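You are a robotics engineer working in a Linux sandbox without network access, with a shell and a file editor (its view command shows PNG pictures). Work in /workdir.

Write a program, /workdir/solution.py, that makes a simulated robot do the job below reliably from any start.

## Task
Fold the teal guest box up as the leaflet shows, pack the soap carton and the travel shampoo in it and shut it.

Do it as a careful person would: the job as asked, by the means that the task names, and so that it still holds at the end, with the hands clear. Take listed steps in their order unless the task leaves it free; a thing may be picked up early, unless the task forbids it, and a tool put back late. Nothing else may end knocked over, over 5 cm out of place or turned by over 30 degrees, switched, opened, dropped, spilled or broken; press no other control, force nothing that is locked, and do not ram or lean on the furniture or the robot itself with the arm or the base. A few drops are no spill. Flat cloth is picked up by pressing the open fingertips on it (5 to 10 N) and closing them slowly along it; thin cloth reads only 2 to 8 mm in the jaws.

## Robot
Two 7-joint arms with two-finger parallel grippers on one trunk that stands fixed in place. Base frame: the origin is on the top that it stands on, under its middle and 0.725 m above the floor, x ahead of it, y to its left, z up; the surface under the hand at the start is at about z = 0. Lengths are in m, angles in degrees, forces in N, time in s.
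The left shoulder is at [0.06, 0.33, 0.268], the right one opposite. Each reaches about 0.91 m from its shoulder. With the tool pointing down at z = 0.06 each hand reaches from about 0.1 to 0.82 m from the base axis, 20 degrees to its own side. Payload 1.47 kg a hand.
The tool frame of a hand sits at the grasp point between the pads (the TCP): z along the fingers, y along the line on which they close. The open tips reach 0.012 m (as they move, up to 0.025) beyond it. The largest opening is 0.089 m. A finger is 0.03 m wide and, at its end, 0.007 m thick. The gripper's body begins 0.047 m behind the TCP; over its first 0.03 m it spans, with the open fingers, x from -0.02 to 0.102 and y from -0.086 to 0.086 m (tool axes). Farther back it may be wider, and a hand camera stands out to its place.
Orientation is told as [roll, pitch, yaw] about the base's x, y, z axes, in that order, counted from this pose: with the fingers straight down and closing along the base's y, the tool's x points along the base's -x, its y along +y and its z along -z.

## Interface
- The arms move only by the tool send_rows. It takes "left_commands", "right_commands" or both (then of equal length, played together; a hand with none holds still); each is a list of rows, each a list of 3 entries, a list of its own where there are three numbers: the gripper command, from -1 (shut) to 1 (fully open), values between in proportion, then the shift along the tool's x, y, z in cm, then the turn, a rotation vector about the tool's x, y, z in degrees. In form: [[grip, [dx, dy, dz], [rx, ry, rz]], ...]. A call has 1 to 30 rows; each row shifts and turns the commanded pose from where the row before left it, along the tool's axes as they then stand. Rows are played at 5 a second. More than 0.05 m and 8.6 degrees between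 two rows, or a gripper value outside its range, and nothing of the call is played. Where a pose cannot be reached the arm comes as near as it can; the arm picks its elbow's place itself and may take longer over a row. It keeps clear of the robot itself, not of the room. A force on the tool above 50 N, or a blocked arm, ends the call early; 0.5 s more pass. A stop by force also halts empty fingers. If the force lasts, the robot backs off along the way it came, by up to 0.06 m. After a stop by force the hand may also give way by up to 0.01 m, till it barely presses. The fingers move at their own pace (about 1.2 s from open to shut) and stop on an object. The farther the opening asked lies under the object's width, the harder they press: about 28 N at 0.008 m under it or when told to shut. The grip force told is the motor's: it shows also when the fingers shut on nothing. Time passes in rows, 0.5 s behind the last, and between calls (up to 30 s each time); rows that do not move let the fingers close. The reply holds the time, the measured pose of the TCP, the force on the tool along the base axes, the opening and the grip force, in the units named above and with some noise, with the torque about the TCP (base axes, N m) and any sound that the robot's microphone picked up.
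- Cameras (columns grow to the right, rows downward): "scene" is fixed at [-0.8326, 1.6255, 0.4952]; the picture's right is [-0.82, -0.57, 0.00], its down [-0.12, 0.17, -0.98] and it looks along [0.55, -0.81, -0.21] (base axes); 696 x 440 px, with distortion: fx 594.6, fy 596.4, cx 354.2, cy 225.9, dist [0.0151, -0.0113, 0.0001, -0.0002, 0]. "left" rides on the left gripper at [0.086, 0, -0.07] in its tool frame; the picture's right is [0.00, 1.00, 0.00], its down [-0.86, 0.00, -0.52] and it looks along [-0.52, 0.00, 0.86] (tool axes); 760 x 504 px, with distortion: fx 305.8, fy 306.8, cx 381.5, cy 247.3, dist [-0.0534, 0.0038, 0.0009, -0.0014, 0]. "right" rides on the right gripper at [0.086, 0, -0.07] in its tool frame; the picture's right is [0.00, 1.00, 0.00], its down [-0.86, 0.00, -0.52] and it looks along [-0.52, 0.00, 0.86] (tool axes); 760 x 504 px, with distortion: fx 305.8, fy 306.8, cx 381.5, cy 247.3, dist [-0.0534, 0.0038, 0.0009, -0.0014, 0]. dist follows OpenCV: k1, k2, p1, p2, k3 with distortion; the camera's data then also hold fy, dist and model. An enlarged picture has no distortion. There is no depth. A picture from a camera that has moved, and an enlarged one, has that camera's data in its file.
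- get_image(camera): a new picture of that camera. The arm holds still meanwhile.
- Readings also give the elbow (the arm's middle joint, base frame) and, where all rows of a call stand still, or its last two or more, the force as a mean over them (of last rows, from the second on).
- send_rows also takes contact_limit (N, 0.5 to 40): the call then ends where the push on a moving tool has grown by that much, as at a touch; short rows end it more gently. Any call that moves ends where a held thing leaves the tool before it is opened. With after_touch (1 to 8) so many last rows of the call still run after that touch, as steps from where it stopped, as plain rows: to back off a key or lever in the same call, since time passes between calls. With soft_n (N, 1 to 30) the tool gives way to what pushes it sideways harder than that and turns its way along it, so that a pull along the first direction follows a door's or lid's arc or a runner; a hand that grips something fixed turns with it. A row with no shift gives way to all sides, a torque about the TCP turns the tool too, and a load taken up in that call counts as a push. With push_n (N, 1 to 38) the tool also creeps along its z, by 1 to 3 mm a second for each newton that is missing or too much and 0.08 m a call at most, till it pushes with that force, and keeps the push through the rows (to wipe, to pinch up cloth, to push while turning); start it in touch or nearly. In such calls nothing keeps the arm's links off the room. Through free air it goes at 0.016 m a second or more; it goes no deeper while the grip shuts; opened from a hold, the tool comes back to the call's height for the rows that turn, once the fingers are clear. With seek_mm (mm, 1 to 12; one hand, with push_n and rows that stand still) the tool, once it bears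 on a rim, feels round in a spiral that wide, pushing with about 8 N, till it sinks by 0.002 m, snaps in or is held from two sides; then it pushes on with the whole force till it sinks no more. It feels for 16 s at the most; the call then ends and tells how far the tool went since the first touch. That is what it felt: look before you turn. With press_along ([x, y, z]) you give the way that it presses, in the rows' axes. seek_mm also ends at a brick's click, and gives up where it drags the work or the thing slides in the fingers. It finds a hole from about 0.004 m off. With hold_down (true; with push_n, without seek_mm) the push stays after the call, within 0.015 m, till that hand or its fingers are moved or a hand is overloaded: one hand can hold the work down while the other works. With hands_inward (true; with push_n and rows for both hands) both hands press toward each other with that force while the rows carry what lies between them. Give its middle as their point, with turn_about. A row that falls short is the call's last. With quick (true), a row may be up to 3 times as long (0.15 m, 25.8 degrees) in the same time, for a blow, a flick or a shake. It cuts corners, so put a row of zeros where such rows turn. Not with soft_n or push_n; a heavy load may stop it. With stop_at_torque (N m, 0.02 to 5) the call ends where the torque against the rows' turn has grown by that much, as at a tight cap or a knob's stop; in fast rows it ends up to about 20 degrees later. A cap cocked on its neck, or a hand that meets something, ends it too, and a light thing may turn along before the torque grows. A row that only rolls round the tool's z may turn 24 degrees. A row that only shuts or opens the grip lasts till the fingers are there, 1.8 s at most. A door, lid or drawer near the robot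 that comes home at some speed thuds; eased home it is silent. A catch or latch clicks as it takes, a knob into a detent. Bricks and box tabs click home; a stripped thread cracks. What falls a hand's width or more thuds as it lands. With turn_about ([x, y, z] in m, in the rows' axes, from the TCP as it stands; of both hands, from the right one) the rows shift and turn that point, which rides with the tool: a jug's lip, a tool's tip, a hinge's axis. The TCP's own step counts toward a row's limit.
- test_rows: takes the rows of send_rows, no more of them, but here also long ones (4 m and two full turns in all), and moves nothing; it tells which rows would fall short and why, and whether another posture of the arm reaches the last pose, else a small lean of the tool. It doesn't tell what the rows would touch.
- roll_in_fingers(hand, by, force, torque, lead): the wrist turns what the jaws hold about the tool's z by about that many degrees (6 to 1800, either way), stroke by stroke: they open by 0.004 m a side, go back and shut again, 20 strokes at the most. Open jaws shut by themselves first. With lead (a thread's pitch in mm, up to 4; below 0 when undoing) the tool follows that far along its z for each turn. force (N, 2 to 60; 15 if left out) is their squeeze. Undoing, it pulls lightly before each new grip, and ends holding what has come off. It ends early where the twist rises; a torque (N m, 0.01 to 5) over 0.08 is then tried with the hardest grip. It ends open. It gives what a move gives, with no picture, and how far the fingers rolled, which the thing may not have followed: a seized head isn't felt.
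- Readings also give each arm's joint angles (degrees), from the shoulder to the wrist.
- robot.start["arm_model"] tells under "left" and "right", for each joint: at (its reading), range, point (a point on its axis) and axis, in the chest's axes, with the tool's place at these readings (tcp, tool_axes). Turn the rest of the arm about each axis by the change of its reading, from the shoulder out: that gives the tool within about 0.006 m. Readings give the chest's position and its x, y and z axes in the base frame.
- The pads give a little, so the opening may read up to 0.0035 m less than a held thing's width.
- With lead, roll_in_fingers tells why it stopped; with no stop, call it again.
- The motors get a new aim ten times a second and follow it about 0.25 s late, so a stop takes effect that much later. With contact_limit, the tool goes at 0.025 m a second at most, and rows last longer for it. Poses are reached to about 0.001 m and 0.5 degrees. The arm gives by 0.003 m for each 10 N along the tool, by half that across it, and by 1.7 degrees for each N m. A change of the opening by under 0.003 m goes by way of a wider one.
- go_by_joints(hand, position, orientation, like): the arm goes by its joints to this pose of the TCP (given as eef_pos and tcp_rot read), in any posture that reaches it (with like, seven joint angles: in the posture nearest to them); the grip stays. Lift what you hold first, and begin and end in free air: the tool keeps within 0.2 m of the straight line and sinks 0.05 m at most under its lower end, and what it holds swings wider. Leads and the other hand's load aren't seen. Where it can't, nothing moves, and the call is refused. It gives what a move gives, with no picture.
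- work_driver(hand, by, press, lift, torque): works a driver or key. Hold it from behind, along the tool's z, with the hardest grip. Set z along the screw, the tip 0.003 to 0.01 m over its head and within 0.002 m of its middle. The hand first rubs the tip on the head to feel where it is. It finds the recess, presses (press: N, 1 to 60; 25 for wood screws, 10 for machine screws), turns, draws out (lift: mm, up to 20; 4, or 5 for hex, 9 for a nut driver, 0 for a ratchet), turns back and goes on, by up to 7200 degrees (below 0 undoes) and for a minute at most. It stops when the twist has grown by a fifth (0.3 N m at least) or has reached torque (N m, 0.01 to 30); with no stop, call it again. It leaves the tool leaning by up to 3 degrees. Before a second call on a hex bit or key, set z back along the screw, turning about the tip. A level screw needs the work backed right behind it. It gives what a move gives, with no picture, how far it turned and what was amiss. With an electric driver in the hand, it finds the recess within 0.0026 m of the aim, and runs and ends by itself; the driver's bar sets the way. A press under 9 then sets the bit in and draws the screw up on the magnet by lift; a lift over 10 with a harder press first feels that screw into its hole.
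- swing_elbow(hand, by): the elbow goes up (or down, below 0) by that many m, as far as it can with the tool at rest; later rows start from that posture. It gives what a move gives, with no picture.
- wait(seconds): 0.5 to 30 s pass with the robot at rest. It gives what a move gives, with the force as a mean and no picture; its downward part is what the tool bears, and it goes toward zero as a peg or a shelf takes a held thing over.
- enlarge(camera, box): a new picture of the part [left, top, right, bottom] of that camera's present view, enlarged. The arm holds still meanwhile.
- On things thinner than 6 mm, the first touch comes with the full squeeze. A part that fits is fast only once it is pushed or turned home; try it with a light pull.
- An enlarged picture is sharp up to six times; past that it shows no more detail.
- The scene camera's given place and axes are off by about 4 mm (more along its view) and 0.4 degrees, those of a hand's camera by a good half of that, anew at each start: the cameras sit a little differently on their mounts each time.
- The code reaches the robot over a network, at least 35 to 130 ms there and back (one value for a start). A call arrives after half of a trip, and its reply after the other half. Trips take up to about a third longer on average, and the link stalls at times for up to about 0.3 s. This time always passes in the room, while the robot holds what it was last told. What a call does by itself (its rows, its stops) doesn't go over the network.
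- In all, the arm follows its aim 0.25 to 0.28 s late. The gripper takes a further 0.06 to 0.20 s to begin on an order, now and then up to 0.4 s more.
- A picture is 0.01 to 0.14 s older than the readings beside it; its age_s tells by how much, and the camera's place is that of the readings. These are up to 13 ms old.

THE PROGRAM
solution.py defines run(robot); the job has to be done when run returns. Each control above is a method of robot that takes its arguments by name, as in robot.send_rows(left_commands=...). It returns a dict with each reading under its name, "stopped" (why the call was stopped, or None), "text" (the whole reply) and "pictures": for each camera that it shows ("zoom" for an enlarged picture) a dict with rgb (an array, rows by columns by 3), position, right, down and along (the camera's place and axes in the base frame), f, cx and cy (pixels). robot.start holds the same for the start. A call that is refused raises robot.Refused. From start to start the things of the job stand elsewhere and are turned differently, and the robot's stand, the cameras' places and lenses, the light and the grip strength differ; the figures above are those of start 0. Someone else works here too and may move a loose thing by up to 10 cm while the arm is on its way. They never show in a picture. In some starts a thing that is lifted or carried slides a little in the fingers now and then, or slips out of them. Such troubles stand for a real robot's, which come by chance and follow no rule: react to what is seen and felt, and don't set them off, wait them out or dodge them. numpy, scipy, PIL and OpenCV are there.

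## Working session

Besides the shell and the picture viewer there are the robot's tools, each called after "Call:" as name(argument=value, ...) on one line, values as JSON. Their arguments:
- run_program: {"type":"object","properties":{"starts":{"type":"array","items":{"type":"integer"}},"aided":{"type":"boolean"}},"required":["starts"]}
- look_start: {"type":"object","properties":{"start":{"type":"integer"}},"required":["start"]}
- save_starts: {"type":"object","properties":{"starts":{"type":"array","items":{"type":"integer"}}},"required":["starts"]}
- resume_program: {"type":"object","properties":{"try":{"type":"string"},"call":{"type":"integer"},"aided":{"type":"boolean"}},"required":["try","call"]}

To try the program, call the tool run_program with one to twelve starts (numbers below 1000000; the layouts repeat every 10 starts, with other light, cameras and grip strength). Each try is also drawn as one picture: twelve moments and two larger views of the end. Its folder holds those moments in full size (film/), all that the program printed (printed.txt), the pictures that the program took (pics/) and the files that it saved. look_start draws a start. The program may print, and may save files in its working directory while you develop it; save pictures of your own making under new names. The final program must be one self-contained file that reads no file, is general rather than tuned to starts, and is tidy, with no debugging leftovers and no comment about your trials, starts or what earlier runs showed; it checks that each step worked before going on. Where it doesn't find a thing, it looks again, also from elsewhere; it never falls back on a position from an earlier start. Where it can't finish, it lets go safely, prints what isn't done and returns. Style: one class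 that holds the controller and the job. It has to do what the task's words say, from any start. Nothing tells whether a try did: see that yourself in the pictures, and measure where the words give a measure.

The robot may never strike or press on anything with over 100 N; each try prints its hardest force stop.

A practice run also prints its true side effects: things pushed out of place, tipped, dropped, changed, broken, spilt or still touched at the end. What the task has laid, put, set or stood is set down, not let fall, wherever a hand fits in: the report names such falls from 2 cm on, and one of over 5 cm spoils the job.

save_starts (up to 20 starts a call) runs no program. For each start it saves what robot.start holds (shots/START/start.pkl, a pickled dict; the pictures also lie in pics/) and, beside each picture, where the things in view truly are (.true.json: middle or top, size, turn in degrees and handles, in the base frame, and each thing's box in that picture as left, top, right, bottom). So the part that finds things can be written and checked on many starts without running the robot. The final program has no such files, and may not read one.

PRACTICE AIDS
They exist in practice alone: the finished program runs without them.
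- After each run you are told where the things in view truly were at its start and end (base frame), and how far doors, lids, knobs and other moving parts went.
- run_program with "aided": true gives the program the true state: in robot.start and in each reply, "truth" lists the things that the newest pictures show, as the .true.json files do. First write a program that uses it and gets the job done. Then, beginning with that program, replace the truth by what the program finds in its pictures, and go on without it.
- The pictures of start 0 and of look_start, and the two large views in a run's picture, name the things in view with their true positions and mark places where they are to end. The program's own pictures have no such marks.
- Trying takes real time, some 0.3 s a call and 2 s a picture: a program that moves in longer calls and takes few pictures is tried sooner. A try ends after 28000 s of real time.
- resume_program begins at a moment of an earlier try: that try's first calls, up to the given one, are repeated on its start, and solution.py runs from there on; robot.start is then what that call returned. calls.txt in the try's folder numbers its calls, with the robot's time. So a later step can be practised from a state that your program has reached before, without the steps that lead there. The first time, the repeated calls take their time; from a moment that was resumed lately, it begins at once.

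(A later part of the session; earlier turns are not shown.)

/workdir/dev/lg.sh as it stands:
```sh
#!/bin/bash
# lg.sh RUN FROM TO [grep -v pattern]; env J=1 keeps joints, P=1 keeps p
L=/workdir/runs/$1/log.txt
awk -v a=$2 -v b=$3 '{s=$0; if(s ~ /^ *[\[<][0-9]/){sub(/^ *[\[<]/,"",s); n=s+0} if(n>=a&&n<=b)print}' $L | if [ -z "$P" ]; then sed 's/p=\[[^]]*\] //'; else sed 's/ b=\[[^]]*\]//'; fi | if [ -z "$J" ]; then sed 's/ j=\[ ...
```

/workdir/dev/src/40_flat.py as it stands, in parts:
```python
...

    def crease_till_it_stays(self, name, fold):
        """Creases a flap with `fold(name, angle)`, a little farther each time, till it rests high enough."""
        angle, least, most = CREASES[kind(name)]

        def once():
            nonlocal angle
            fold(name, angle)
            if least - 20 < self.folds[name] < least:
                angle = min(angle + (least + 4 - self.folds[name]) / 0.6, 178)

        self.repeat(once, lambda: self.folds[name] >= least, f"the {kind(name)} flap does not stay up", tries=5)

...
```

```bash
cd /workdir; for s in 17 22 11 4 1 2 7 27 37 12 6; do echo "== $s"; grep -n "passed its limit" runs/039_start$s/log.txt | sed 's/ j=\[[^]]*\]//; s/p=\[[^]]*\] //; s/  */ /g' | cut -c1-200; done; sed -n 1,3p runs/039_start17/calls.txt | cut -c1-300; grep -n "^148\|^147\|^146" runs/039_start17/calls.txt | cut -c1-600; ls runs/039_start17
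```

```text
== 17
162:[148 241s] crease_rim<crease_side_flaps l b=[110.2 -0.1 74.4] e=[ 0.1 0.2 22.5]/0 F=[-1.0, 1.4, 0.0] w=11.6 row 1 (right hand): the force on the tool passed its limit at 50 N 
221:[207 331s] crease_rim<crease_side_flaps r b=[-109.6 -1.1 73.8] e=[ 1.1 0.4 21.9]/0 F=[0.5, 0.2, 0.9] w=11.4 row 1 (left hand): the force on the tool passed its limit at 50 N 
249:[233 383s] travel<roll_side<set_up_walls l b=[129.4 1.1 89.4] e=[-1.1 0. 48.9]/0 F=[-0.1, -0.2, 0.0] w=88.7 row 27 (left hand): the force on the tool passed its limit at 50 N 
== 22
231:[209 351s] touch_down<lever<fold_flap r b=[-231.7 -0.1 -0.2] e=[ 0.1 -0.2 1.8]/0 F=[0.1, -0.3, 1.0] w=0.1 row 3 (right hand): the force on the tool passed its limit at 50 N 
283:[260 422s] crease_rim<crease_side_flaps r b=[-141.9 -0.8 40. ] e=[ 0.9 -6.6 1.8]/1 F=[-0.1, -0.8, 0.2] w=2.1 row 6 (left hand): the force on the tool passed its limit at 50 N 
== 11
163:[145 223s] press_against<lever<fold_flap l b=[153.4 83.3 0.4] e=[-1.3 1.3 0. ]/0 F=[0.0, 0.5, 1.1] w=0.0 O=[-1 -1 4] row 3 (right hand): the force on the tool passed its limit at 54 N 
205:[187 290s] crease_rim<crease_side_flaps l b=[98.3 -1.1 77.8] e=[ 1.1 -1. 23.2]/0 F=[0.3, -0.2, 0.2] w=10.9 row 1 (right hand): the force on the tool passed its limit at 50 N 
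288:[267 415s] crease_rim<crease_side_flaps r b=[-99.7 -1.4 77.8] e=[ 1.4 -0.4 23.2]/0 F=[1.3, -0.4, 0.9] w=11.1 row 1 (left hand): the force on the tool passed its limit at 50 N 
== 4
280:[186 228s] press_against<lever<fold_flap l b=[162.5 81.3 2.2] e=[0.7 1. 0.1]/0 F=[0.4, 0.2, 0.2] w=0.2 O=[ 0 -1 5] row 3 (right hand): the force on the tool passed its limit at 51 N 
366:[270 357s] crease_rim<crease_side_flaps l b=[98.4 -0.7 77.6] e=[ 0.7 -0.9 23. ]/0 F=[-0.5, 0.3, 0.3] w=10.7 row 1 (right hand): the force on the tool passed its limit at 50 N 
== 1
263:[241 388s] crease_rim<crease_side_flaps r b=[-97.8 -1.1 71.9] e=[ 1.1 1.5 17.3]/0 F=[0.4, -0.4, -0.1] w=11.2 O=[-1 0 3] row 6 (right hand): the force on the tool passed its limit at 50 N 
== 2
== 7
== 27
== 37
== 12
62:[47 79s] touch_down<lever<fold_flap l b=[ -19.5 -137.4 -0.4] e=[-0.7 0.3 1.6]/0 F=[-0.3, -0.3, 0.3] w=0.0 row 3 (left hand): the force on the tool passed its limit at 50 N 
191:[167 273s] press_against<lever<fold_flap l b=[160.2 82.2 0.4] e=[-0.2 2.9 -0. ]/0 F=[1.0, 0.0, 0.0] w=0.0 O=[-2 -3 4] row 1 (right hand): the force on the tool passed its limit at 53 N 
== 6
263:[231 366s] touch_down<lever<fold_flap r b=[-231.9 -0.6 0.7] e=[ 0.6 -0.4 2.7]/0 F=[2.0, 0.9, 0.2] w=0.0 O=[-2 2 8] row 3 (right hand): the force on the tool passed its limit at 50 N 
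1 6.1 s send_rows
2 12.2 s send_rows
3 12.2 s get_image
146:146 239.5 s send_rows
147:147 239.6 s get_image
148:148 240.6 s send_rows
calls.txt
film
film.png
log.txt
looks
pics
printed.txt
solution.py
```

```bash
cd /workdir; for s in 27 12; do echo "== $s"; n=$(grep -n "DONE pack" runs/039_start$s/log.txt | sed 's/.*<\([0-9]*\)>.*/\1/'); W=150 dev/lg.sh 039_start$s $n 999 "true_up\|rise<\|<route\|park" | sed 's/ FW=[0-9]*//; s/ LBE=[0-9]*//; s/ LFE=[0-9]*//; s/ RBE=[0-9]*//; s/ RFE=[0-9]*//; s/ [LR]IW=[0-9]*//g; s/ [LR]OW=[0-9]*//g; s/ [LR]WT=[0-9]*//g; s/<crease_lid_flaps//; s/crease_till_it_stays//' | awk '/pinch/{p=1} p' ; done
```

```text
== 27
379 travel<pinch r b=[-62.2 28.7 259.1] e=[0.3 -0. 1.]/0 F=[-0.1,0.0,0.3] w=34.6 O=[1 0 3] 
 <380> check_box<pinch: box=[0.291,0.0,0.001] yaw=90.0 tilt=0 BW=84 LLWg=84 L=16
381 pinch r b=[-57.2 40. 199.8] e=[-0.6 -0.2 0.6]/1 F=[-0.4,-0.4,-0.3] w=34.6 
382 set_gap<grip_card<pinch r b=[-57.5 39.3 200.3] e=[0.1 -0.5 1.1]/0 F=[1.6,0.1,-0.1] w=2.1 O=[-1 0 3] 
383 set_gap<let_go l b=[57.2 38.7 198.5] e=[-0.4 0.2 -0.7]/0 F=[-0.4,-0.9,0.9] w=35.0 
384 let_go l b=[62.2 27.8 257.2] e=[0.1 0. -0.9]/0 F=[0.1,0.6,-0.3] w=35.0 
385 travel<sweep_wing l b=[107.8 72.5 135.9] e=[-0.5 -0.3 -1.]/0 F=[-0.5,0.1,-0.7] w=0.2 
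386 sweep_wing l b=[57.4 28.6 128.8] e=[-0.1 0.1 -0.4]/0 F=[1.8,0.6,0.1] w=0.2 O=[-2 -2 4] 
 <387> swept: box=[0.291,0.001,0.001] yaw=91.0 tilt=0 BW=84 LLWg=84 L=15 RLWg=162 TF=2
388 sweep_wing l b=[141.6 22.2 127.4] e=[-0.8 -0.9 -0.5]/0 F=[0.4,0.2,-0.9] w=0.2 
 <390> sweep_wing: box=[0.291,0.001,0.001] yaw=91.0 tilt=0 LLWg=84 L=15 RLWg=84
391 crease_lid_flaps r b=[-56.8 77.3 202.2] e=[0.3 -0.2 1.4]/0 F=[1.1,0.8,0.2] w=2.1 
392 travel<pinch l b=[49.7 -62.2 104.8] e=[-0.5 -0.3 -0.6]/0 F=[0.3,-1.1,0.1] w=30.1 
 <393> check_box<pinch: box=[0.292,0.001,0.001] yaw=90.0 tilt=0 BW=84 LLWg=84 RLWg=84
394 pinch l b=[50.2 -61.2 44.7] e=[0.3 -0.9 -0.7]/0 F=[-0.4,0.0,0.2] w=30.1 
395 set_gap<grip_card<pinch l b=[50.9 -60.5 45.5] e=[-0.4 -0.2 0.1]/1 F=[0.1,0.5,2.7] w=2.6 
396 crease_lid_flaps r b=[-58.6 127.3 155.1] e=[1. -0.6 2.4]/0 F=[1.1,-1.6,0.0] w=2.1 O=[-2 0 3] 
 <397> tuck: box=[0.29,0.001,0.001] yaw=90.0 tilt=0 BW=84 LLWg=84 L=-41 TF=99
 <398> tuck: box=[0.29,0.001,0.001] yaw=90.0 tilt=0 BW=84 LLWg=84 L=-41 TF=99
399 crease_lid_flaps r b=[-57.7 68.8 193.8] e=[0.9 -0.7 1.7]/0 F=[0.3,-3.2,-0.8] w=2.1 O=[-1 2 4] 
400 set_gap<let_go r b=[-57.2 69.3 193.7] e=[0.4 -0.2 1.7]/1 F=[-0.4,0.9,0.1] w=49.9 O=[-2 1 4] 
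401 let_go r b=[-63.1 30.1 239.2] e=[0.6 -0.9 1.9]/1 F=[0.2,-0.8,0.0] w=49.9 O=[-1 1 4] 
402 set_gap<let_go l b=[51. -60.7 44.8] e=[-0.1 -0. -0.6]/0 F=[-0.6,0.0,-0.3] w=29.7 
403 let_go l b=[50.7 -60.5 104.8] e=[-0.4 -0.3 -0.6]/0 F=[-0.9,-0.5,0.1] w=29.7 
407 travel<overview l b=[-0.6 -17.7 249.2] e=[-0.3 -0.6 -0.8]/0 F=[0.2,-0.4,0.0] w=88.8 
 <408> overview: box=[0.291,0.001,0.001] yaw=91.0 tilt=0 BW=84 LLWg=84 L=-5 RLWg=84 T
 <408> DONE crease the lid's flaps
410 travel<shut_lid r b=[-182.4 -93.1 139.3] e=[-0.4 -0.9 -0.7]/0 F=[-0.5,0.7,0.1] w=0.4 
411 travel<shut_lid r b=[-169.9 -109.8 140.1] e=[-0.2 0.1 0.1]/0 F=[-0.4,-0.7,0.2] w=0.4 
412 travel<shut_lid l b=[-0.5 -18.6 249.] e=[-0.4 -0.2 -1.]/0 F=[0.1,0.4,0.2] w=0.0 
413 by_joints<travel<shut_lid l b=[50.4 121.4 239.6] e=[0. 0.4 -0.4]/0 F=[-0.3,-0.9,0.5] w=0.0 
414 travel<shut_lid l b=[50.2 121.5 146.1] e=[-0. 0.2 0.8]/0 F=[0.5,0.0,-0.2] w=0.0 
415 shut_lid l b=[50.4 -4.3 103.8] e=[0.3 0.4 -0.2]/0 F=[-0.2,-0.4,0.3] w=0.0 
 <416> shut_lid: box=[0.348,-0.003,0.0] yaw=59.0 tilt=3 BW=84 LLWg=84 L=11 RLWg=83 TF=52
417 travel<shut_lid r b=[-42.4 -111.8 82.6] e=[0. 0.6 -0.1]/0 F=[1.0,-0.6,0.4] w=0.4 
418 shut_lid r b=[-43.5 -87.7 63.8] e=[0.6 -0.7 0.1]/1 F=[1.3,-2.1,-0.2] w=0.4 O=[-2 2 1] 
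 <419> bending: box=[0.343,-0.001,0.001] yaw=48.0 tilt=0 BW=84 LLWg=84 L=16 RLWg=83 TF=96
420 shut_lid r b=[-46. -60.7 63.4] e=[0.1 -0.4 -0.1]/0 F=[0.7,-1.2,1.5] w=0.4 
 <421> bent: box=[0.337,-0.003,0.001] yaw=39.0 tilt=0 BW=84 LLWg=84 L=18 RLWg=83 TF=107
 <422> bent: box=[0.337,-0.003,0.001] yaw=39.0 tilt=0 BW=84 LLWg=84 L=18 RLWg=83 TF=107
423 shut_lid l b=[53.2 -13.3 99.6] e=[5.4 0.5 6.1]/1 F=[2.0,3.8,9.3] w=0.0 O=[-1 -6 -2] 
 <424> entered: box=[0.337,-0.023,0.006] yaw=-14.0 tilt=11 BW=84 LLWg=84 L=26 RLWg=83 TF=87
425 shut_lid r b=[-46.3 -81.2 74.] e=[0.3 -0.9 0.6]/1 F=[-0.8,-1.4,0.5] w=0.4 O=[2 2 5] 
427 shut_lid l b=[52.2 -13.9 82.3] e=[-0.2 2.7 26.]/0 F=[1.3,1.9,1.0] w=0.0 O=[-2 -3 1] row 5 (left hand): touch
 <428> pressed: box=[0.342,-0.026,0.0] yaw=-7.0 tilt=12 BW=84 LLWg=84 L=27 RLWg=83 TF=38
431 shut_lid r b=[-113. -134. 140.] e=[0.7 -1.8 0.]/1 F=[0.0,0.3,0.0] w=0.4 
436 travel<overview<shut_lid l b=[-19.4 33.4 249.9] e=[-0.6 0.6 -0.1]/0 F=[0.2,0.8,-0.5] w=89.0 
 <437> overview<shut_lid: box=[0.532,-0.063,-0.633] yaw=49.0 tilt=90
 <437> DONE shut the lid
== 12
452 travel<pinch r b=[-141.9 26.4 257.9] e=[-1.1 0.6 -0.1]/0 F=[0.1,-1.3,-0.1] w=34.8 
453 by_joints<travel<pinch r b=[-62. 28.6 258.2] e=[0.4 0.2 0.2]/0 F=[0.1,0.6,-0.5] w=34.8 
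 <454> check_box<pinch: box=[0.296,0.024,0.001] yaw=90.0 tilt=0 BW=84 LLWg=86 L=14 TF=2
455 pinch r b=[-56.7 38.9 198.5] e=[0.4 0.3 -0.6]/0 F=[0.6,0.8,1.2] w=34.8 
456 set_gap<grip_card<pinch r b=[-56.4 40.8 200.] e=[-1.4 0.6 0.8]/0 F=[-3.4,1.1,0.3] w=2.0 
457 set_gap<let_go l b=[56.8 43.4 199.5] e=[-0.1 -0.2 0.3]/0 F=[-0.6,0.0,0.4] w=35.1 
458 let_go l b=[67.9 33.4 258.2] e=[-0.4 0.5 0.8]/0 F=[0.7,-0.5,0.3] w=35.1 
459 travel<sweep_wing l b=[108.1 76.1 137.2] e=[-1.2 -0. 0.6]/0 F=[-0.3,-0.5,0.1] w=0.0 
460 sweep_wing l b=[57.3 29.5 131.1] e=[1.8 0.1 0.6]/1 F=[5.6,5.0,-1.3] w=0.0 O=[-4 -6 6] 
 <461> swept: box=[0.3,0.025,0.001] yaw=92.0 tilt=0 BW=84 LLWg=86 L=12 RLWg=162 TF=3
462 sweep_wing l b=[142.2 24. 129.1] e=[0. -0.3 -0.4]/0 F=[0.7,-0.3,-0.8] w=0.0 
 <464> sweep_wing: box=[0.299,0.024,0.001] yaw=90.0 tilt=0 LLWg=86 L=14 RLWg=85 TF=2
465 crease_lid_flaps r b=[-57.4 80.4 200.4] e=[-0.8 -0.4 -0.4]/0 F=[-0.3,1.1,-0.9] w=2.2 CROWD0=0.011 
466 travel<pinch l b=[49.5 -64.4 105.5] e=[1.6 -0.5 0.1]/0 F=[0.3,0.2,0.4] w=30.2 
 <467> check_box<pinch: box=[0.299,0.024,0.001] yaw=90.0 tilt=0 BW=84 LLWg=86 RLWg=85 TF=2
468 pinch l b=[50.1 -63.4 44.7] e=[0.6 0.1 -0.7]/0 F=[0.2,-1.2,-0.1] w=30.2 
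469 set_gap<grip_card<pinch l b=[49.9 -62.9 45.5] e=[0.2 -0.1 0.1]/0 F=[-0.7,-0.4,1.1] w=3.0 
470 crease_lid_flaps r b=[-56.5 129. 153.5] e=[1.3 0.5 0.9]/0 F=[2.6,0.9,-0.1] w=2.2 O=[-3 -2 3] 
 <471> tuck: box=[0.298,0.024,0.001] yaw=90.0 tilt=0 BW=84 LLWg=86 L=-42 TF=99
 <472> tuck: box=[0.298,0.024,0.001] yaw=90.0 tilt=0 BW=84 LLWg=86 L=-42 TF=99
473 crease_lid_flaps r b=[-56.3 69.5 193.4] e=[0.2 0.7 1.3]/0 F=[0.9,-0.1,-1.7] w=2.2 
474 set_gap<let_go r b=[-57.3 69.2 193.4] e=[0.6 -0.3 1.4]/0 F=[0.3,0.4,0.1] w=49.6 O=[-1 1 3] 
475 let_go r b=[-62.9 29.9 238.6] e=[0.8 -0.7 1.3]/0 F=[0.1,0.0,-0.2] w=49.6 O=[0 1 4] 
476 set_gap<let_go l b=[49.7 -62.7 45.3] e=[-0.1 -0.3 -0.1]/0 F=[0.5,-0.3,0.0] w=30.6 
477 let_go l b=[49.4 -62.6 105.] e=[-0.1 -0.6 -0.4]/0 F=[0.2,0.3,0.2] w=30.6 
481 travel<overview l b=[0.1 -10.9 249.9] e=[-0.1 0.1 -0.1]/0 F=[-0.9,0.4,0.5] w=88.9 
 <482> overview: box=[0.299,0.024,0.001] yaw=90.0 tilt=0 BW=84 LLWg=86 L=-6 RLWg=85 T
 <482> DONE crease the lid's flaps
484 travel<shut_lid r b=[-274.2 9.3 140.6] e=[-0.3 -0.2 0.6]/0 F=[-1.1,0.7,-0.1] w=0.2 
485 by_joints<travel<shut_lid r b=[-170.1 -109.8 140.] e=[-0.2 -0.1 0.]/0 F=[-0.7,-0.7,-0.8] w=0.2 
486 travel<shut_lid l b=[49.2 123.2 144.8] e=[-0.6 -0.8 -0.1]/0 F=[0.3,-0.1,1.0] w=0.1 
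487 shut_lid l b=[49.8 4.3 117.1] e=[-0.1 -0.2 0.7]/0 F=[-0.6,0.3,0.1] w=0.1 
 <488> shut_lid: box=[0.302,0.025,0.001] yaw=88.0 tilt=0 BW=84 LLWg=88 L=57 RLWg=88 TF=51
489 travel<shut_lid r b=[-42.1 -105.4 110.2] e=[-0.9 1.5 1.1]/0 F=[0.0,-0.2,-0.4] w=0.2 
490 shut_lid r b=[-42.2 -82.7 80.8] e=[-0.3 -0.1 0.7]/0 F=[0.3,-0.4,0.9] w=0.2 
 <491> bending: box=[0.3,0.025,0.001] yaw=86.0 tilt=0 LLWg=88 L=57 RLWg=88 TF=68
492 shut_lid r b=[-41.5 -58.8 63.6] e=[0. 0.6 -0.2]/0 F=[1.3,-1.5,-0.3] w=0.2 
 <493> bent: box=[0.285,0.031,0.001] yaw=74.0 tilt=0 LLWg=88 L=59 RLWg=88 TF=72
 <494> bent: box=[0.285,0.031,0.001] yaw=74.0 tilt=0 LLWg=88 L=59 RLWg=88 TF=72
495 shut_lid l b=[49. -8.6 95.2] e=[-0.2 -1. 1.7]/0 F=[-2.0,1.3,3.1] w=0.1 O=[2 -3 -1] 
 <496> entered: box=[0.279,0.05,0.001] yaw=54.0 tilt=0 BW=84 LLWg=88 L=74 RLWg=88 TF=33
497 shut_lid r b=[-42.2 -78.8 74.4] e=[0. -0.1 0.6]/0 F=[0.3,-0.2,-1.0] w=0.2 
500 shut_lid l b=[50.6 -15.8 61.9] e=[0.5 0.6 5.6]/0 F=[-0.4,0.1,1.7] w=0.1 row 9 (left hand): touch
 <501> pressed: box=[0.279,0.05,0.001] yaw=54.0 tilt=0 BW=84 LLWg=89 L=95 RLWg=89 TF=7
503 shut_lid r b=[-167.9 -112.2 139.7] e=[-0.7 -0.7 -0.3]/0 F=[0.2,-0.2,0.2] w=0.2 
506 travel<overview<shut_lid l b=[-0. -6.9 249.6] e=[-1.1 -0.3 -0.4]/0 F=[0.9,-1.3,0.8] w=41.9 
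 <507> overview<shut_lid: box=[0.279,0.05,0.001] yaw=54.0 tilt=0 LLWg=88 L=54 RLWg=88 TF=15
 <507> DONE shut the lid
```

```bash
cd /workdir; for s in 7 17 27 37 2 12 22 1 11 4 6; do echo "== $s"; grep -B2 -A2 "> raised" runs/039_start$s/log.txt | grep -v "^--" | grep -v grip_card | sed 's/ j=\[[^]]*\]//; s/p=\[[^]]*\] //; s/  */ /g; s/crease_rim<crease_side_flaps//; s/ FW=[0-9]*//; s/ [LR][BF]E=[0-9]*//g; s/, /,/g; s/ e=[^F]*/ /; s/yaw=[0-9.]* //; s/the force on the tool passed its limit//' | paste -sd' ' | sed 's/\[[0-9]* [0-9]*s\]/\n/g' | paste -d' ' - - | cut -c1-330 | head -0; grep -B1 -A2 "> raised" runs/039_start$s/log.txt | grep -v "^--" | sed 's/ j=\[[^]]*\]//; s/p=\[[^]]*\] //; s/  */ /g; s/crease_rim<crease_side_flaps//; s/ FW=[0-9]*//; s/ [LR][BF]E=[0-9]*//g; s/, /,/g; s/ b=.* e=[^F]*/ /; s/yaw=[0-9.]* //; s/the force on the tool passed its limit//; s/^\[[0-9]* [0-9]*s\]//; s/ <[0-9]*> //; s/box=\[[0-9.]*,/[/' | paste -d'|' - - - - | cut -c1-260; done
```

```text
== 7
  l F=[-0.2,0.8,-3.8] w=2.0 O=[-1 -1 17] |raised: [0.002,0.003] tilt=1 RIW=10 ROW=82 RWT=-3|  l F=[-0.9,0.5,-0.6] w=2.4 O=[-2 -1 18] |clamped: [0.002,0.001] tilt=0 RIW=3 ROW=82 RWT=6
  r F=[1.9,0.9,-3.6] w=1.7 O=[-2 0 19] |raised: [-0.001,0.003] tilt=2 LIW=11 LOW=81 LWT=-4 RIW=18 ROW=23 RWT=47|  r F=[0.1,0.7,-0.5] w=2.4 O=[-4 2 19] |clamped: [-0.001,0.001] tilt=0 LIW=4 LOW=81 LWT=6 RIW=18 ROW=23 RWT=47
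== 17
  l F=[1.6,0.6,-4.3] w=2.0 O=[-3 -2 18] |raised: [0.002,0.003] tilt=2 LOW=2 RIW=18 ROW=73 RWT=-2|  l F=[-1.0,1.4,0.0] w=11.6 row 1 (right hand):  at 50 N |clamped: [-0.007,0.001] tilt=0 RIW=42 ROW=58 RWT=2
  r F=[0.4,-0.8,-4.4] w=2.1 O=[-3 3 19] |raised: [-0.012,0.003] tilt=1 LIW=18 LOW=73 LWT=-2 RIW=54 ROW=17|  r F=[0.5,0.2,0.9] w=11.4 row 1 (left hand):  at 50 N |clamped: [-0.001,0.001] tilt=0 LIW=44 LOW=54 LWT=2 RIW=54 ROW=16
== 27
  l F=[0.5,0.1,-4.1] w=2.0 O=[-3 -2 18] |raised: [0.004,0.003] tilt=1 LOW=2 RIW=6 ROW=86 RWT=-3|  l F=[-0.6,0.9,-0.2] w=2.0 O=[-3 -1 18] |clamped: [0.004,0.001] tilt=0 RIW=3 ROW=87
  r F=[0.6,-0.9,-3.1] w=2.1 O=[-2 2 18] |raised: [0.0,0.003] tilt=1 LIW=5 LOW=87 LWT=-3 RIW=16 ROW=24 RWT=49|  r F=[0.4,-1.1,1.2] w=2.1 O=[-3 3 19] |clamped: [0.0,0.001] tilt=0 LIW=3 LOW=87 RIW=16 ROW=24 RWT=49
== 37
  l F=[-0.3,0.4,-3.7] w=1.9 O=[-4 -3 17] |raised: [0.003,0.003] tilt=1 RIW=11 ROW=81 RWT=-3|  l F=[0.2,-0.8,0.1] w=2.8 O=[-2 -1 17] |clamped: [0.003,0.001] tilt=0 RIW=4 ROW=82 RWT=6
  r F=[0.6,-0.5,-3.1] w=2.2 O=[-3 3 19] |raised: [0.002,0.003] tilt=1 LIW=12 LOW=80 LWT=-3 RIW=18 ROW=25 RWT=46|  r F=[-2.2,-0.5,1.6] w=2.9 O=[-3 1 16] |clamped: [0.001,0.001] tilt=0 LIW=4 LOW=82 LWT=6 RIW=19 ROW=25 RWT=46
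== 2
  l F=[0.7,1.1,-2.9] w=1.9 O=[-2 -2 17] |raised: [0.032,0.002] tilt=1 RIW=12 ROW=81 RWT=-3|  l F=[-6.7,14.9,26.7] w=15.5 O=[-1 -4 17] |clamped: [0.032,0.001] tilt=0 RIW=-103 ROW=62 RWT=150
  r F=[1.3,0.3,-4.4] w=1.9 O=[-2 2 19] |raised: [0.029,0.003] tilt=1 LIW=12 LOW=80 LWT=-3 RIW=-30 ROW=14 RWT=89|  r F=[-2.8,-14.8,19.3] w=19.3 O=[-1 3 17] |clamped: [0.029,0.001] tilt=0 LIW=-71 LOW=50 LWT=139 RIW=-30 ROW=15 RWT=89
== 12
  l F=[2.1,0.9,-3.1] w=1.8 O=[-3 0 15] |raised: [0.027,0.003] tilt=1 RIW=8 ROW=84 RWT=-3|  l F=[0.9,-1.0,0.9] w=2.4 O=[-3 -1 18] |clamped: [0.027,0.001] tilt=0 RIW=2 ROW=86 RWT=4
  r F=[-0.6,-0.7,-4.8] w=2.0 O=[-2 3 18] |raised: [0.024,0.003] tilt=1 LIW=8 LOW=84 LWT=-4 RIW=16 ROW=25 RWT=48|  r F=[-0.6,0.3,2.2] w=2.0 O=[-1 2 17] |clamped: [0.024,0.001] tilt=0 LIW=2 LOW=86 LWT=3 RIW=16 ROW=25 RWT=48
== 22
  l F=[3.1,0.4,-3.0] w=2.1 O=[-2 -1 19] |raised: [0.031,0.004] tilt=2 LOW=2 RIW=15 ROW=76 RWT=-3|  l F=[-1.7,13.3,16.4] w=17.9 O=[-2 -2 17] |clamped: [0.03,0.001] tilt=0 RIW=-64 ROW=51 RWT=128
  r F=[-0.4,-0.1,-4.0] w=2.2 O=[-1 2 18] |raised: [0.04,0.003] tilt=1 LIW=15 LOW=76 LWT=-3 RIW=-21 ROW=15 RWT=80|  r F=[-3.9,-20.7,25.3] w=18.8 O=[ 0 4 19] |clamped: [0.041,0.001] tilt=0 LIW=55 LOW=49 LWT=14 RIW=-21 ROW=15 RWT=80
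== 1
  l F=[-0.3,0.4,-5.0] w=1.8 O=[-2 -1 16] |raised: [0.03,0.003] tilt=1 RIW=9 ROW=83 RWT=-3|  l F=[-0.3,-0.6,0.2] w=1.8 O=[-3 -1 18] |clamped: [0.03,0.001] tilt=0 RIW=2 ROW=84 RWT=5
  r F=[1.0,0.3,-4.3] w=2.1 O=[-4 0 16] |raised: [0.026,0.004] tilt=2 LIW=10 LOW=82 LWT=-4 RIW=14 ROW=26 RWT=50|  r F=[0.4,-0.4,-0.1] w=11.2 O=[-1 0 3] row 6 (right hand):  at 50 N |clamped: [0.034,0.001] tilt=0 LIW=32 LOW=71 RIW=14 ROW=26 RWT=50
== 11
  l F=[0.4,1.0,-3.2] w=2.1 O=[-2 -1 18] |raised: [0.017,0.003] tilt=2 LOW=2 RIW=10 ROW=82 RWT=-4|  l F=[0.3,-0.2,0.2] w=10.9 row 1 (right hand):  at 50 N |clamped: [0.006,0.001] tilt=0 RIW=35 ROW=65
  r F=[-0.9,-0.7,-5.0] w=2.2 O=[-2 2 18] |raised: [0.021,0.004] tilt=2 LIW=10 LOW=82 LWT=-4 RIW=54 ROW=18|  r F=[1.3,-0.4,0.9] w=11.1 row 1 (left hand):  at 50 N |clamped: [0.025,0.001] tilt=0 LIW=32 LOW=71 RIW=54 ROW=18
== 4
  l F=[1.4,0.9,-4.4] w=2.1 O=[-3 -2 16] |raised: [0.028,0.004] tilt=2 LOW=2 RIW=8 ROW=83 RWT=-3|  l F=[-0.5,0.3,0.3] w=10.7 row 1 (right hand):  at 50 N |clamped: [0.013,0.001] tilt=0 RIW=34 ROW=63
  r F=[-1.5,-0.6,-4.7] w=2.1 O=[-3 4 19] |raised: [0.014,0.003] tilt=1 LIW=10 LOW=83 LWT=-4 RIW=55 ROW=17|  r F=[0.5,0.2,0.2] w=2.2 O=[-1 3 17] |clamped: [0.014,0.001] tilt=0 LIW=3 LOW=84 LWT=4 RIW=55 ROW=17
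== 6
  l F=[0.9,0.4,-4.0] w=2.3 O=[-4 0 17] |raised: [-0.023,0.003] tilt=1 RIW=9 ROW=83 RWT=-3|  l F=[-1.1,-0.9,1.5] w=2.8 O=[-2 -1 17] |clamped: [-0.023,0.001] tilt=0 RIW=2 ROW=85 RWT=4
  r F=[0.8,-0.1,-3.1] w=2.1 O=[-3 0 15] |raised: [-0.011,0.003] tilt=1 LIW=9 LOW=82 LWT=-3 RIW=14 ROW=24 RWT=49|  r F=[-0.9,0.9,0.5] w=2.1 O=[-1 2 16] |clamped: [-0.011,0.001] tilt=0 LIW=3 LOW=82 LWT=5 RIW=14 ROW=25 RWT=49
```

```bash
cd /workdir; grep -l "pulled" runs/039_*/log.txt; for s in 7 27 37 12 6 2; do echo "== $s"; grep -E "> (nearly|shut|opened|low pinch|pulled|holding|pressed|set_up_walls):|click" runs/039_start$s/log.txt | head -24 | sed 's/ j=\[[^]]*\]//; s/p=\[[^]]*\] //; s/  */ /g; s/box=.*tilt=[0-9]*//; s/ [LR][BF]E=[0-9]*//g; s/ L=[-0-9]*//; s/^ <[0-9]*> //; s/.*heard/heard/; s/[LR]IW=/i/g; s/[LR]OW=/o/g; s/[LR]WT=/r/g; s/ [BF]W=[0-9]*//g' | paste -sd'|' | cut -c1-620; done
```

```text
runs/039_start1/log.txt
runs/039_start11/log.txt
runs/039_start2/log.txt
runs/039_start7/log.txt
== 7
nearly:  i17 o23 r47 i114 o90 r63|shut:  i17 o23 r47 i115 o90 r65|opened:  i17 o23 r47 i102 o89 r66|low pinch:  i17 o23 r47 i110 o90 r70|opened:  i17 o23 r47 i98 o89 r69|pulled:  i17 o23 r47 i104 o90 r76|opened:  i17 o23 r47 i103 o90 r76|holding:  i17 o23 r47 i104 o90 r76|nearly:  i103 o90 r76 i104 o90 r76|shut:  i102 o90 r77 i104 o90 r76|opened:  i101 o90 r78 i104 o90 r76|holding:  i102 o90 r78 i104 o90 r76|set_up_walls:  i101 o90 r78 i103 o90 r76|pressed:  i98 o90 r82 i99 o90 r80|pressed:  i93 o90 r86 i94 o90 r85|heard: click, click, click, click|heard: click, click, click, click|pressed:  i92 o90 r87 i92 o91 r
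== 27
nearly:  i17 o24 r48 i101 o90 r75|shut:  i17 o24 r48 i106 o90 r74|opened:  i17 o24 r48 i102 o90 r78|holding:  i17 o24 r48 i99 o90 r80|nearly:  i94 o89 r79 i100 o90 r81|shut:  i106 o90 r74 i100 o90 r81|opened:  i103 o90 r76 i100 o90 r81|holding:  i103 o90 r77 i100 o90 r81|set_up_walls:  i102 o90 r77 i99 o90 r81|pressed:  i97 o90 r82 i96 o90 r83|heard: click, click, click, click|heard: click, click, click, click|pressed:  i92 o90 r88 i91 o90 r88|pressed:  i91 o90 r88 i91 o90 r88|set_up_walls:  i91 o90 r88 i91 o90 r88|pressed:  i91 LLWg=84 r88 i91 RLWg=83 o90 r88 TF=38
== 37
nearly:  i17 o25 r47 i98 o89 r76|shut:  i17 o25 r47 i107 o90 r74|opened:  i17 o25 r47 i106 o90 r74|holding:  i17 o25 r47 i106 o90 r75|nearly:  i94 o89 r79 i105 o90 r75|shut:  i107 o90 r74 i105 o90 r75|opened:  i105 o90 r74 i105 o90 r75|holding:  i105 o90 r75 i105 o90 r75|set_up_walls:  i104 o90 r75 i104 o90 r75|pressed:  i100 o90 r79 i100 o90 r79|pressed:  i94 o90 r85 i95 o90 r84|heard: click, click, click, click|heard: click, click, click, click|pressed:  i92 o90 r88 i92 o90 r87|set_up_walls:  i92 o90 r88 i92 o90 r87|pressed:  i92 LLWg=84 r87 i87 RLWg=84 o90 r92 TF=-23
== 12
nearly:  i16 o26 r47 i91 o89 r81|shut:  i16 o26 r47 i99 o90 r82|opened:  i16 o26 r47 i98 o90 r82|holding:  i16 o26 r47 i98 o90 r83|nearly:  i92 o89 r80 i97 o90 r83|shut:  i102 o90 r78 i97 o90 r83|opened:  i101 o90 r78 i97 o90 r83|holding:  i101 o90 r79 i97 o90 r83|set_up_walls:  i100 o90 r79 i96 o90 r83|pressed:  i94 o90 r85 i94 o90 r86|heard: click, click, click, click|heard: click, click, click, click|pressed:  i92 o90 r88 i91 o90 r88|pressed:  i91 o90 r88 i91 o90 r88|set_up_walls:  i92 o90 r88 i91 o90 r88|pressed:  LLWg=89 r88 i91 RLWg=89 o90 r88 TF=7
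== 6
nearly:  i90 o89 r82 i14 o25 r49|shut:  i100 o90 r80 i14 o25 r49|opened:  i99 o90 r80 i14 o25 r49|holding:  i99 o90 r81 i14 o25 r49|nearly:  i99 o90 r82 i90 o89 r81|shut:  i99 o90 r82 i102 o90 r79|opened:  i99 o90 r82 i100 o90 r79|holding:  i99 o90 r82 i101 o90 r80|set_up_walls:  i98 o90 r82 i100 o90 r80|pressed:  i95 o90 r85 i96 o90 r84|heard: click, click, click, click|heard: click, click, click, click|pressed:  i92 o90 r87 i92 o90 r88|pressed:  i92 o91 r87 i92 o90 r88|set_up_walls:  i92 o90 r87 i92 o90 r88|pressed:  i92 LLWg=89 o90 r87 RLWg=89 r88 TF=8
== 2
nearly:  i-25 o15 r87 i85 o89 r85|shut:  i-25 o15 r87 i101 o90 r79|heard: click, click|opened:  i-25 o15 r87 i90 o90 r90|holding:  i-25 o15 r87 i90 o90 r91|nearly:  i-81 o70 r170 i89 o90 r91|shut:  i-81 o70 r170 i89 o90 r91|opened:  i-82 o71 r170 i89 o90 r91|low pinch:  i-81 o71 r170 i89 o90 r91|opened:  i-84 o72 r170 i89 o90 r91|pulled:  i-84 o74 r169 i89 o90 r91|opened:  i-80 o74 r164 i89 o90 r91
```

```bash
cd /workdir; cp -r dev/src dev/src_039; cat dev/fake.py; cat dev/ed.py
```

```text
"""Kinematic stand-in: runs solution.py on predictions only; reports crowding, hand clearance."""
import pickle,sys,types,os,json,glob,time,numpy as np
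from scipy.spatial.transform import Rotation as Rot
def truth(start):
    seen={}
    for f in glob.glob(f'/workdir/shots/{start}/pics/*.true.json'):
        d=json.load(open(f))
        for t in d.get('things',d): seen[t['name']]=t
    seen.setdefault('travel shampoo',dict(centre=[0.084,-0.207,0.011],yaw=169.))
    return seen
# hand outline boxes in tool frame from the shut tip: (x0,x1,y,z0,z1)
def hand_points(pose,m):
    g=pose.gap/2; t=m.tcp_of(pose); P=[]
    for x0,x1,y,z0,z1 in ((-15,15,1000*g+12,-17,20),(-15,15,52+760*g,-52,-37),(-21,21,50,-90,-52),(-37,37,45,-150,-90),(75,110,25,-102,-62),(-58,-35,22,-122,-75),(-43,43,43,-290,-150)):
        for x in np.linspace(x0,x1,4):
            for yy in np.linspace(-y,y,6):
                for z in np.linspace(z0,z1,3 if z1-z0<70 else 7):
                    k=min(1,y/np.hypot(x,yy)) if z1<=-90 and x0==-x1 else 1; P.append((x*k,yy*k,z))
    return t+np.array(P)/1000@pose.axes.T
class Fake:
    Refused=type('Refused',(Exception,),{})
    def __init__(s,start,m):
        s.start=pickle.load(open(f'/workdir/shots/{start}/start.pkl','rb')); s.m=m; s.t=0; s.k=None; s.notes={}
        s.k=m.Job(s); s.q={h:s.k.joints(h) for h in m.HANDS}; s.p={h:s.k.measured(h) for h in m.HANDS}; s.w={h:s.p[h].gap for h in m.HANDS}
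    def where(s):
        f=sys._getframe(); n=[]
        while f:
            if f.f_code.co_filename=='solution.py' and f.f_code.co_name not in('play','move','g','run','once','repeat','<lambda>','crease_till_it_stays','by_joints'): n.append(f.f_code.co_name)
            f=f.f_back
        return '<'.join(n[:3])
    def note(s,k,v):
        k=(s.where(),k); s.notes[k]=max(s.notes.get(k,-9),v)
    def check(s,h):
        c=s.k.crowding(h,s.q[h])
        if c.max()>0.008: s.note(f'{h[0]} crowd{c.argmax()}',c.max())
        e=np.linalg.norm(s.k.chain(h,s.q[h])[0]-s.m.tcp_of(s.p[h]))
        if e>0.004: s.note(f'{h[0]} miss',e)
        if np.linalg.norm(s.p['left'].tip-s.p['right'].tip)<0.3:
            from scipy.spatial import cKDTree
            d=cKDTree(hand_points(s.p['left'],s.m)).query(hand_points(s.p['right'],s.m))[0].min()
            if d<0.016: s.note('hands -dist',-d)
    def reply(s,stopped=None):
        r=dict(s.start); r['stopped']=stopped; r['text']=''; r['clock']=s.t
        for h in s.m.HANDS:
            r[h+'_eef_pos']=s.m.tcp_of(s.p[h]); r[h+'_tcp_rot']=Rot.from_matrix(s.p[h].axes@s.m.tool(-s.m.X).T).as_euler('xyz',degrees=True)
            w=s.p[h].gap; r[h+'_gripper_width']=0.002 if w<0.001 else w+0.008 if w in(0.042,0.032) or abs(w-0.042)<1e-6 or abs(w-0.032)<1e-6 else w
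            r[h+'_joint angles']=s.q[h]; r[h+'_ft_force']=np.zeros(3)
        if s.where().startswith('hold_down'):
            for h in s.m.HANDS: r[h+'_ft_force']=np.array([0,0,16.])
        if 'press_against' in s.where():
            f=sys._getframe()
            while f.f_code.co_name!='press_against': f=f.f_back
            if f.f_locals['gone']>0.006: r[f.f_locals['hand']+'_ft_force']=-7*f.f_locals['direction']
        return r
    def send_rows(s,**kw):
        n=max(len(kw.get(h+'_commands',[])) for h in s.m.HANDS); assert 1<=n<=30
        for i in range(n):
            for h in s.m.HANDS:
                if h+'_commands' in kw:
                    g,d,r=kw[h+'_commands'][i]; assert np.linalg.norm(d)<=5 and np.linalg.norm(r)<=8.6,(d,r,s.where())
                    p=s.p[h]; tcp=s.m.tcp_of(p)+p.axes@np.array(d)/100; ax=p.axes@Rot.from_rotvec(r,degrees=True).as_matrix(); gap=(g+1)/2*s.m.OPEN
                    s.p[h]=s.m.Pose(tcp+ax[:,2]*s.m.finger_length(gap),ax,gap); s.q[h]=s.k.solve(h,s.q[h],s.p[h],3); s.check(h)
        s.t+=0.2*n+0.65; return s.reply()
    def swing_elbow(s,hand,by):
        s.q[hand]=s.k.best_posture(hand,[s.p[hand],s.m.lifted(s.p[hand],0.1)])[1]; s.t+=2; return s.reply()
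    def test_rows(s,**kw): return {'text':'ok'}
    def go_by_joints(s,hand,position,orientation,like):
        ax=Rot.from_euler('xyz',orientation,degrees=True).as_matrix()@s.m.tool(-s.m.X); gap=s.p[hand].gap; z0=s.p[hand].tip[2]
        goal=s.m.Pose(np.array(position)+ax[:,2]*s.m.finger_length(gap),ax,gap); q1=s.k.solve(hand,np.array(like),goal,6); q0=s.q[hand]
        for a in np.linspace(0,1,8)[1:]:
            s.q[hand]=q0+a*(q1-q0); t,f,_,_=s.k.chain(hand,s.q[hand]); s.p[hand]=s.m.Pose(t+f[:,2]*s.m.finger_length(gap),f,gap); s.check(hand)
            dip=min(z0,goal.tip[2])-s.p[hand].tip[2]
            if dip>0.012: s.note(hand[0]+' dip',dip)
        s.p[hand]=goal; s.t+=1+np.abs(q1-q0).max()/50; return s.reply()
def go(start):
    m=types.ModuleType('sol'); exec(compile(open('/workdir/solution.py').read(),'solution.py','exec'),m.__dict__); m.FAKE=True
    m.Job.peek=lambda *a:None; m.Job.look=lambda *a:None; m.Job.rim_plan=(82,-4,int(os.environ.get("TILT",15))); m.Job.roll_lean=int(os.environ.get("LEAN",47)); m.Job.tuck_top=100; m.Job.press_depths=(55,); m.Job.lock_gap=0.005; m.Job.variants=[(int(os.environ.get("ZA",40)),86.5,12)]; m.Job.true_folds=lambda s:{k:90 for k in s.folds}
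    os.makedirs(f'/tmp/fake{start}',exist_ok=True); os.chdir(f'/tmp/fake{start}'); open('log.txt','w')
    r=Fake(start,m); j=m.Job(r); T=truth(start); j.set_frame(T['teal guest box']['centre'],T['teal guest box']['yaw'])
    j.items={k:(np.array(T[n]['centre']),T[n]['yaw']) for k,n in(('soap','soap carton'),('shampoo','travel shampoo'))}
    if hasattr(j,'survey_poses'): j.survey=lambda:None
    out=[]
    for what,f in j.steps():
        t0=time.process_time()
        try: f()
        except m.GiveUp as e: print('GIVEUP',what,e); break
        out.append(f'{r.t:.0f}')
    print(f'== {start} t=',' '.join(out),'calls',j.robot.n)
    print('  ',' '.join(l.strip() for l in open('log.txt') if '<carry' in l[:12] or '<pick' in l[:12]), 'drags',sum('touch_down<drag' in l for l in open('log.txt')))
    for (w,k),v in r.notes.items():
        if abs(v)>float(os.environ.get('TH',0.012)) or 'hands' in k: print('    ',w,k,f'{v:.3f}')
if __name__=='__main__':
    for a in sys.argv[1:]: go(int(a))
import glob
def find(a):
    fs=[f for f in sorted(glob.glob('/workdir/dev/src/*.py')) if a in open(f).read()]
    assert len(fs)==1,(fs,a[:80]); return fs[0]
def sub(a,b):
    f=find(a); s=open(f).read(); assert s.count(a)==1,(f,s.count(a),a[:80]); open(f,'w').write(s.replace(a,b))
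def between(a,b,new):
    """replace from start of a up to (not including) b; b=None -> end of file"""
    f=find(a); s=open(f).read(); i=s.index(a); j=len(s) if b is None else s.index(b,i+1); open(f,'w').write(s[:i]+new+s[j:])
```

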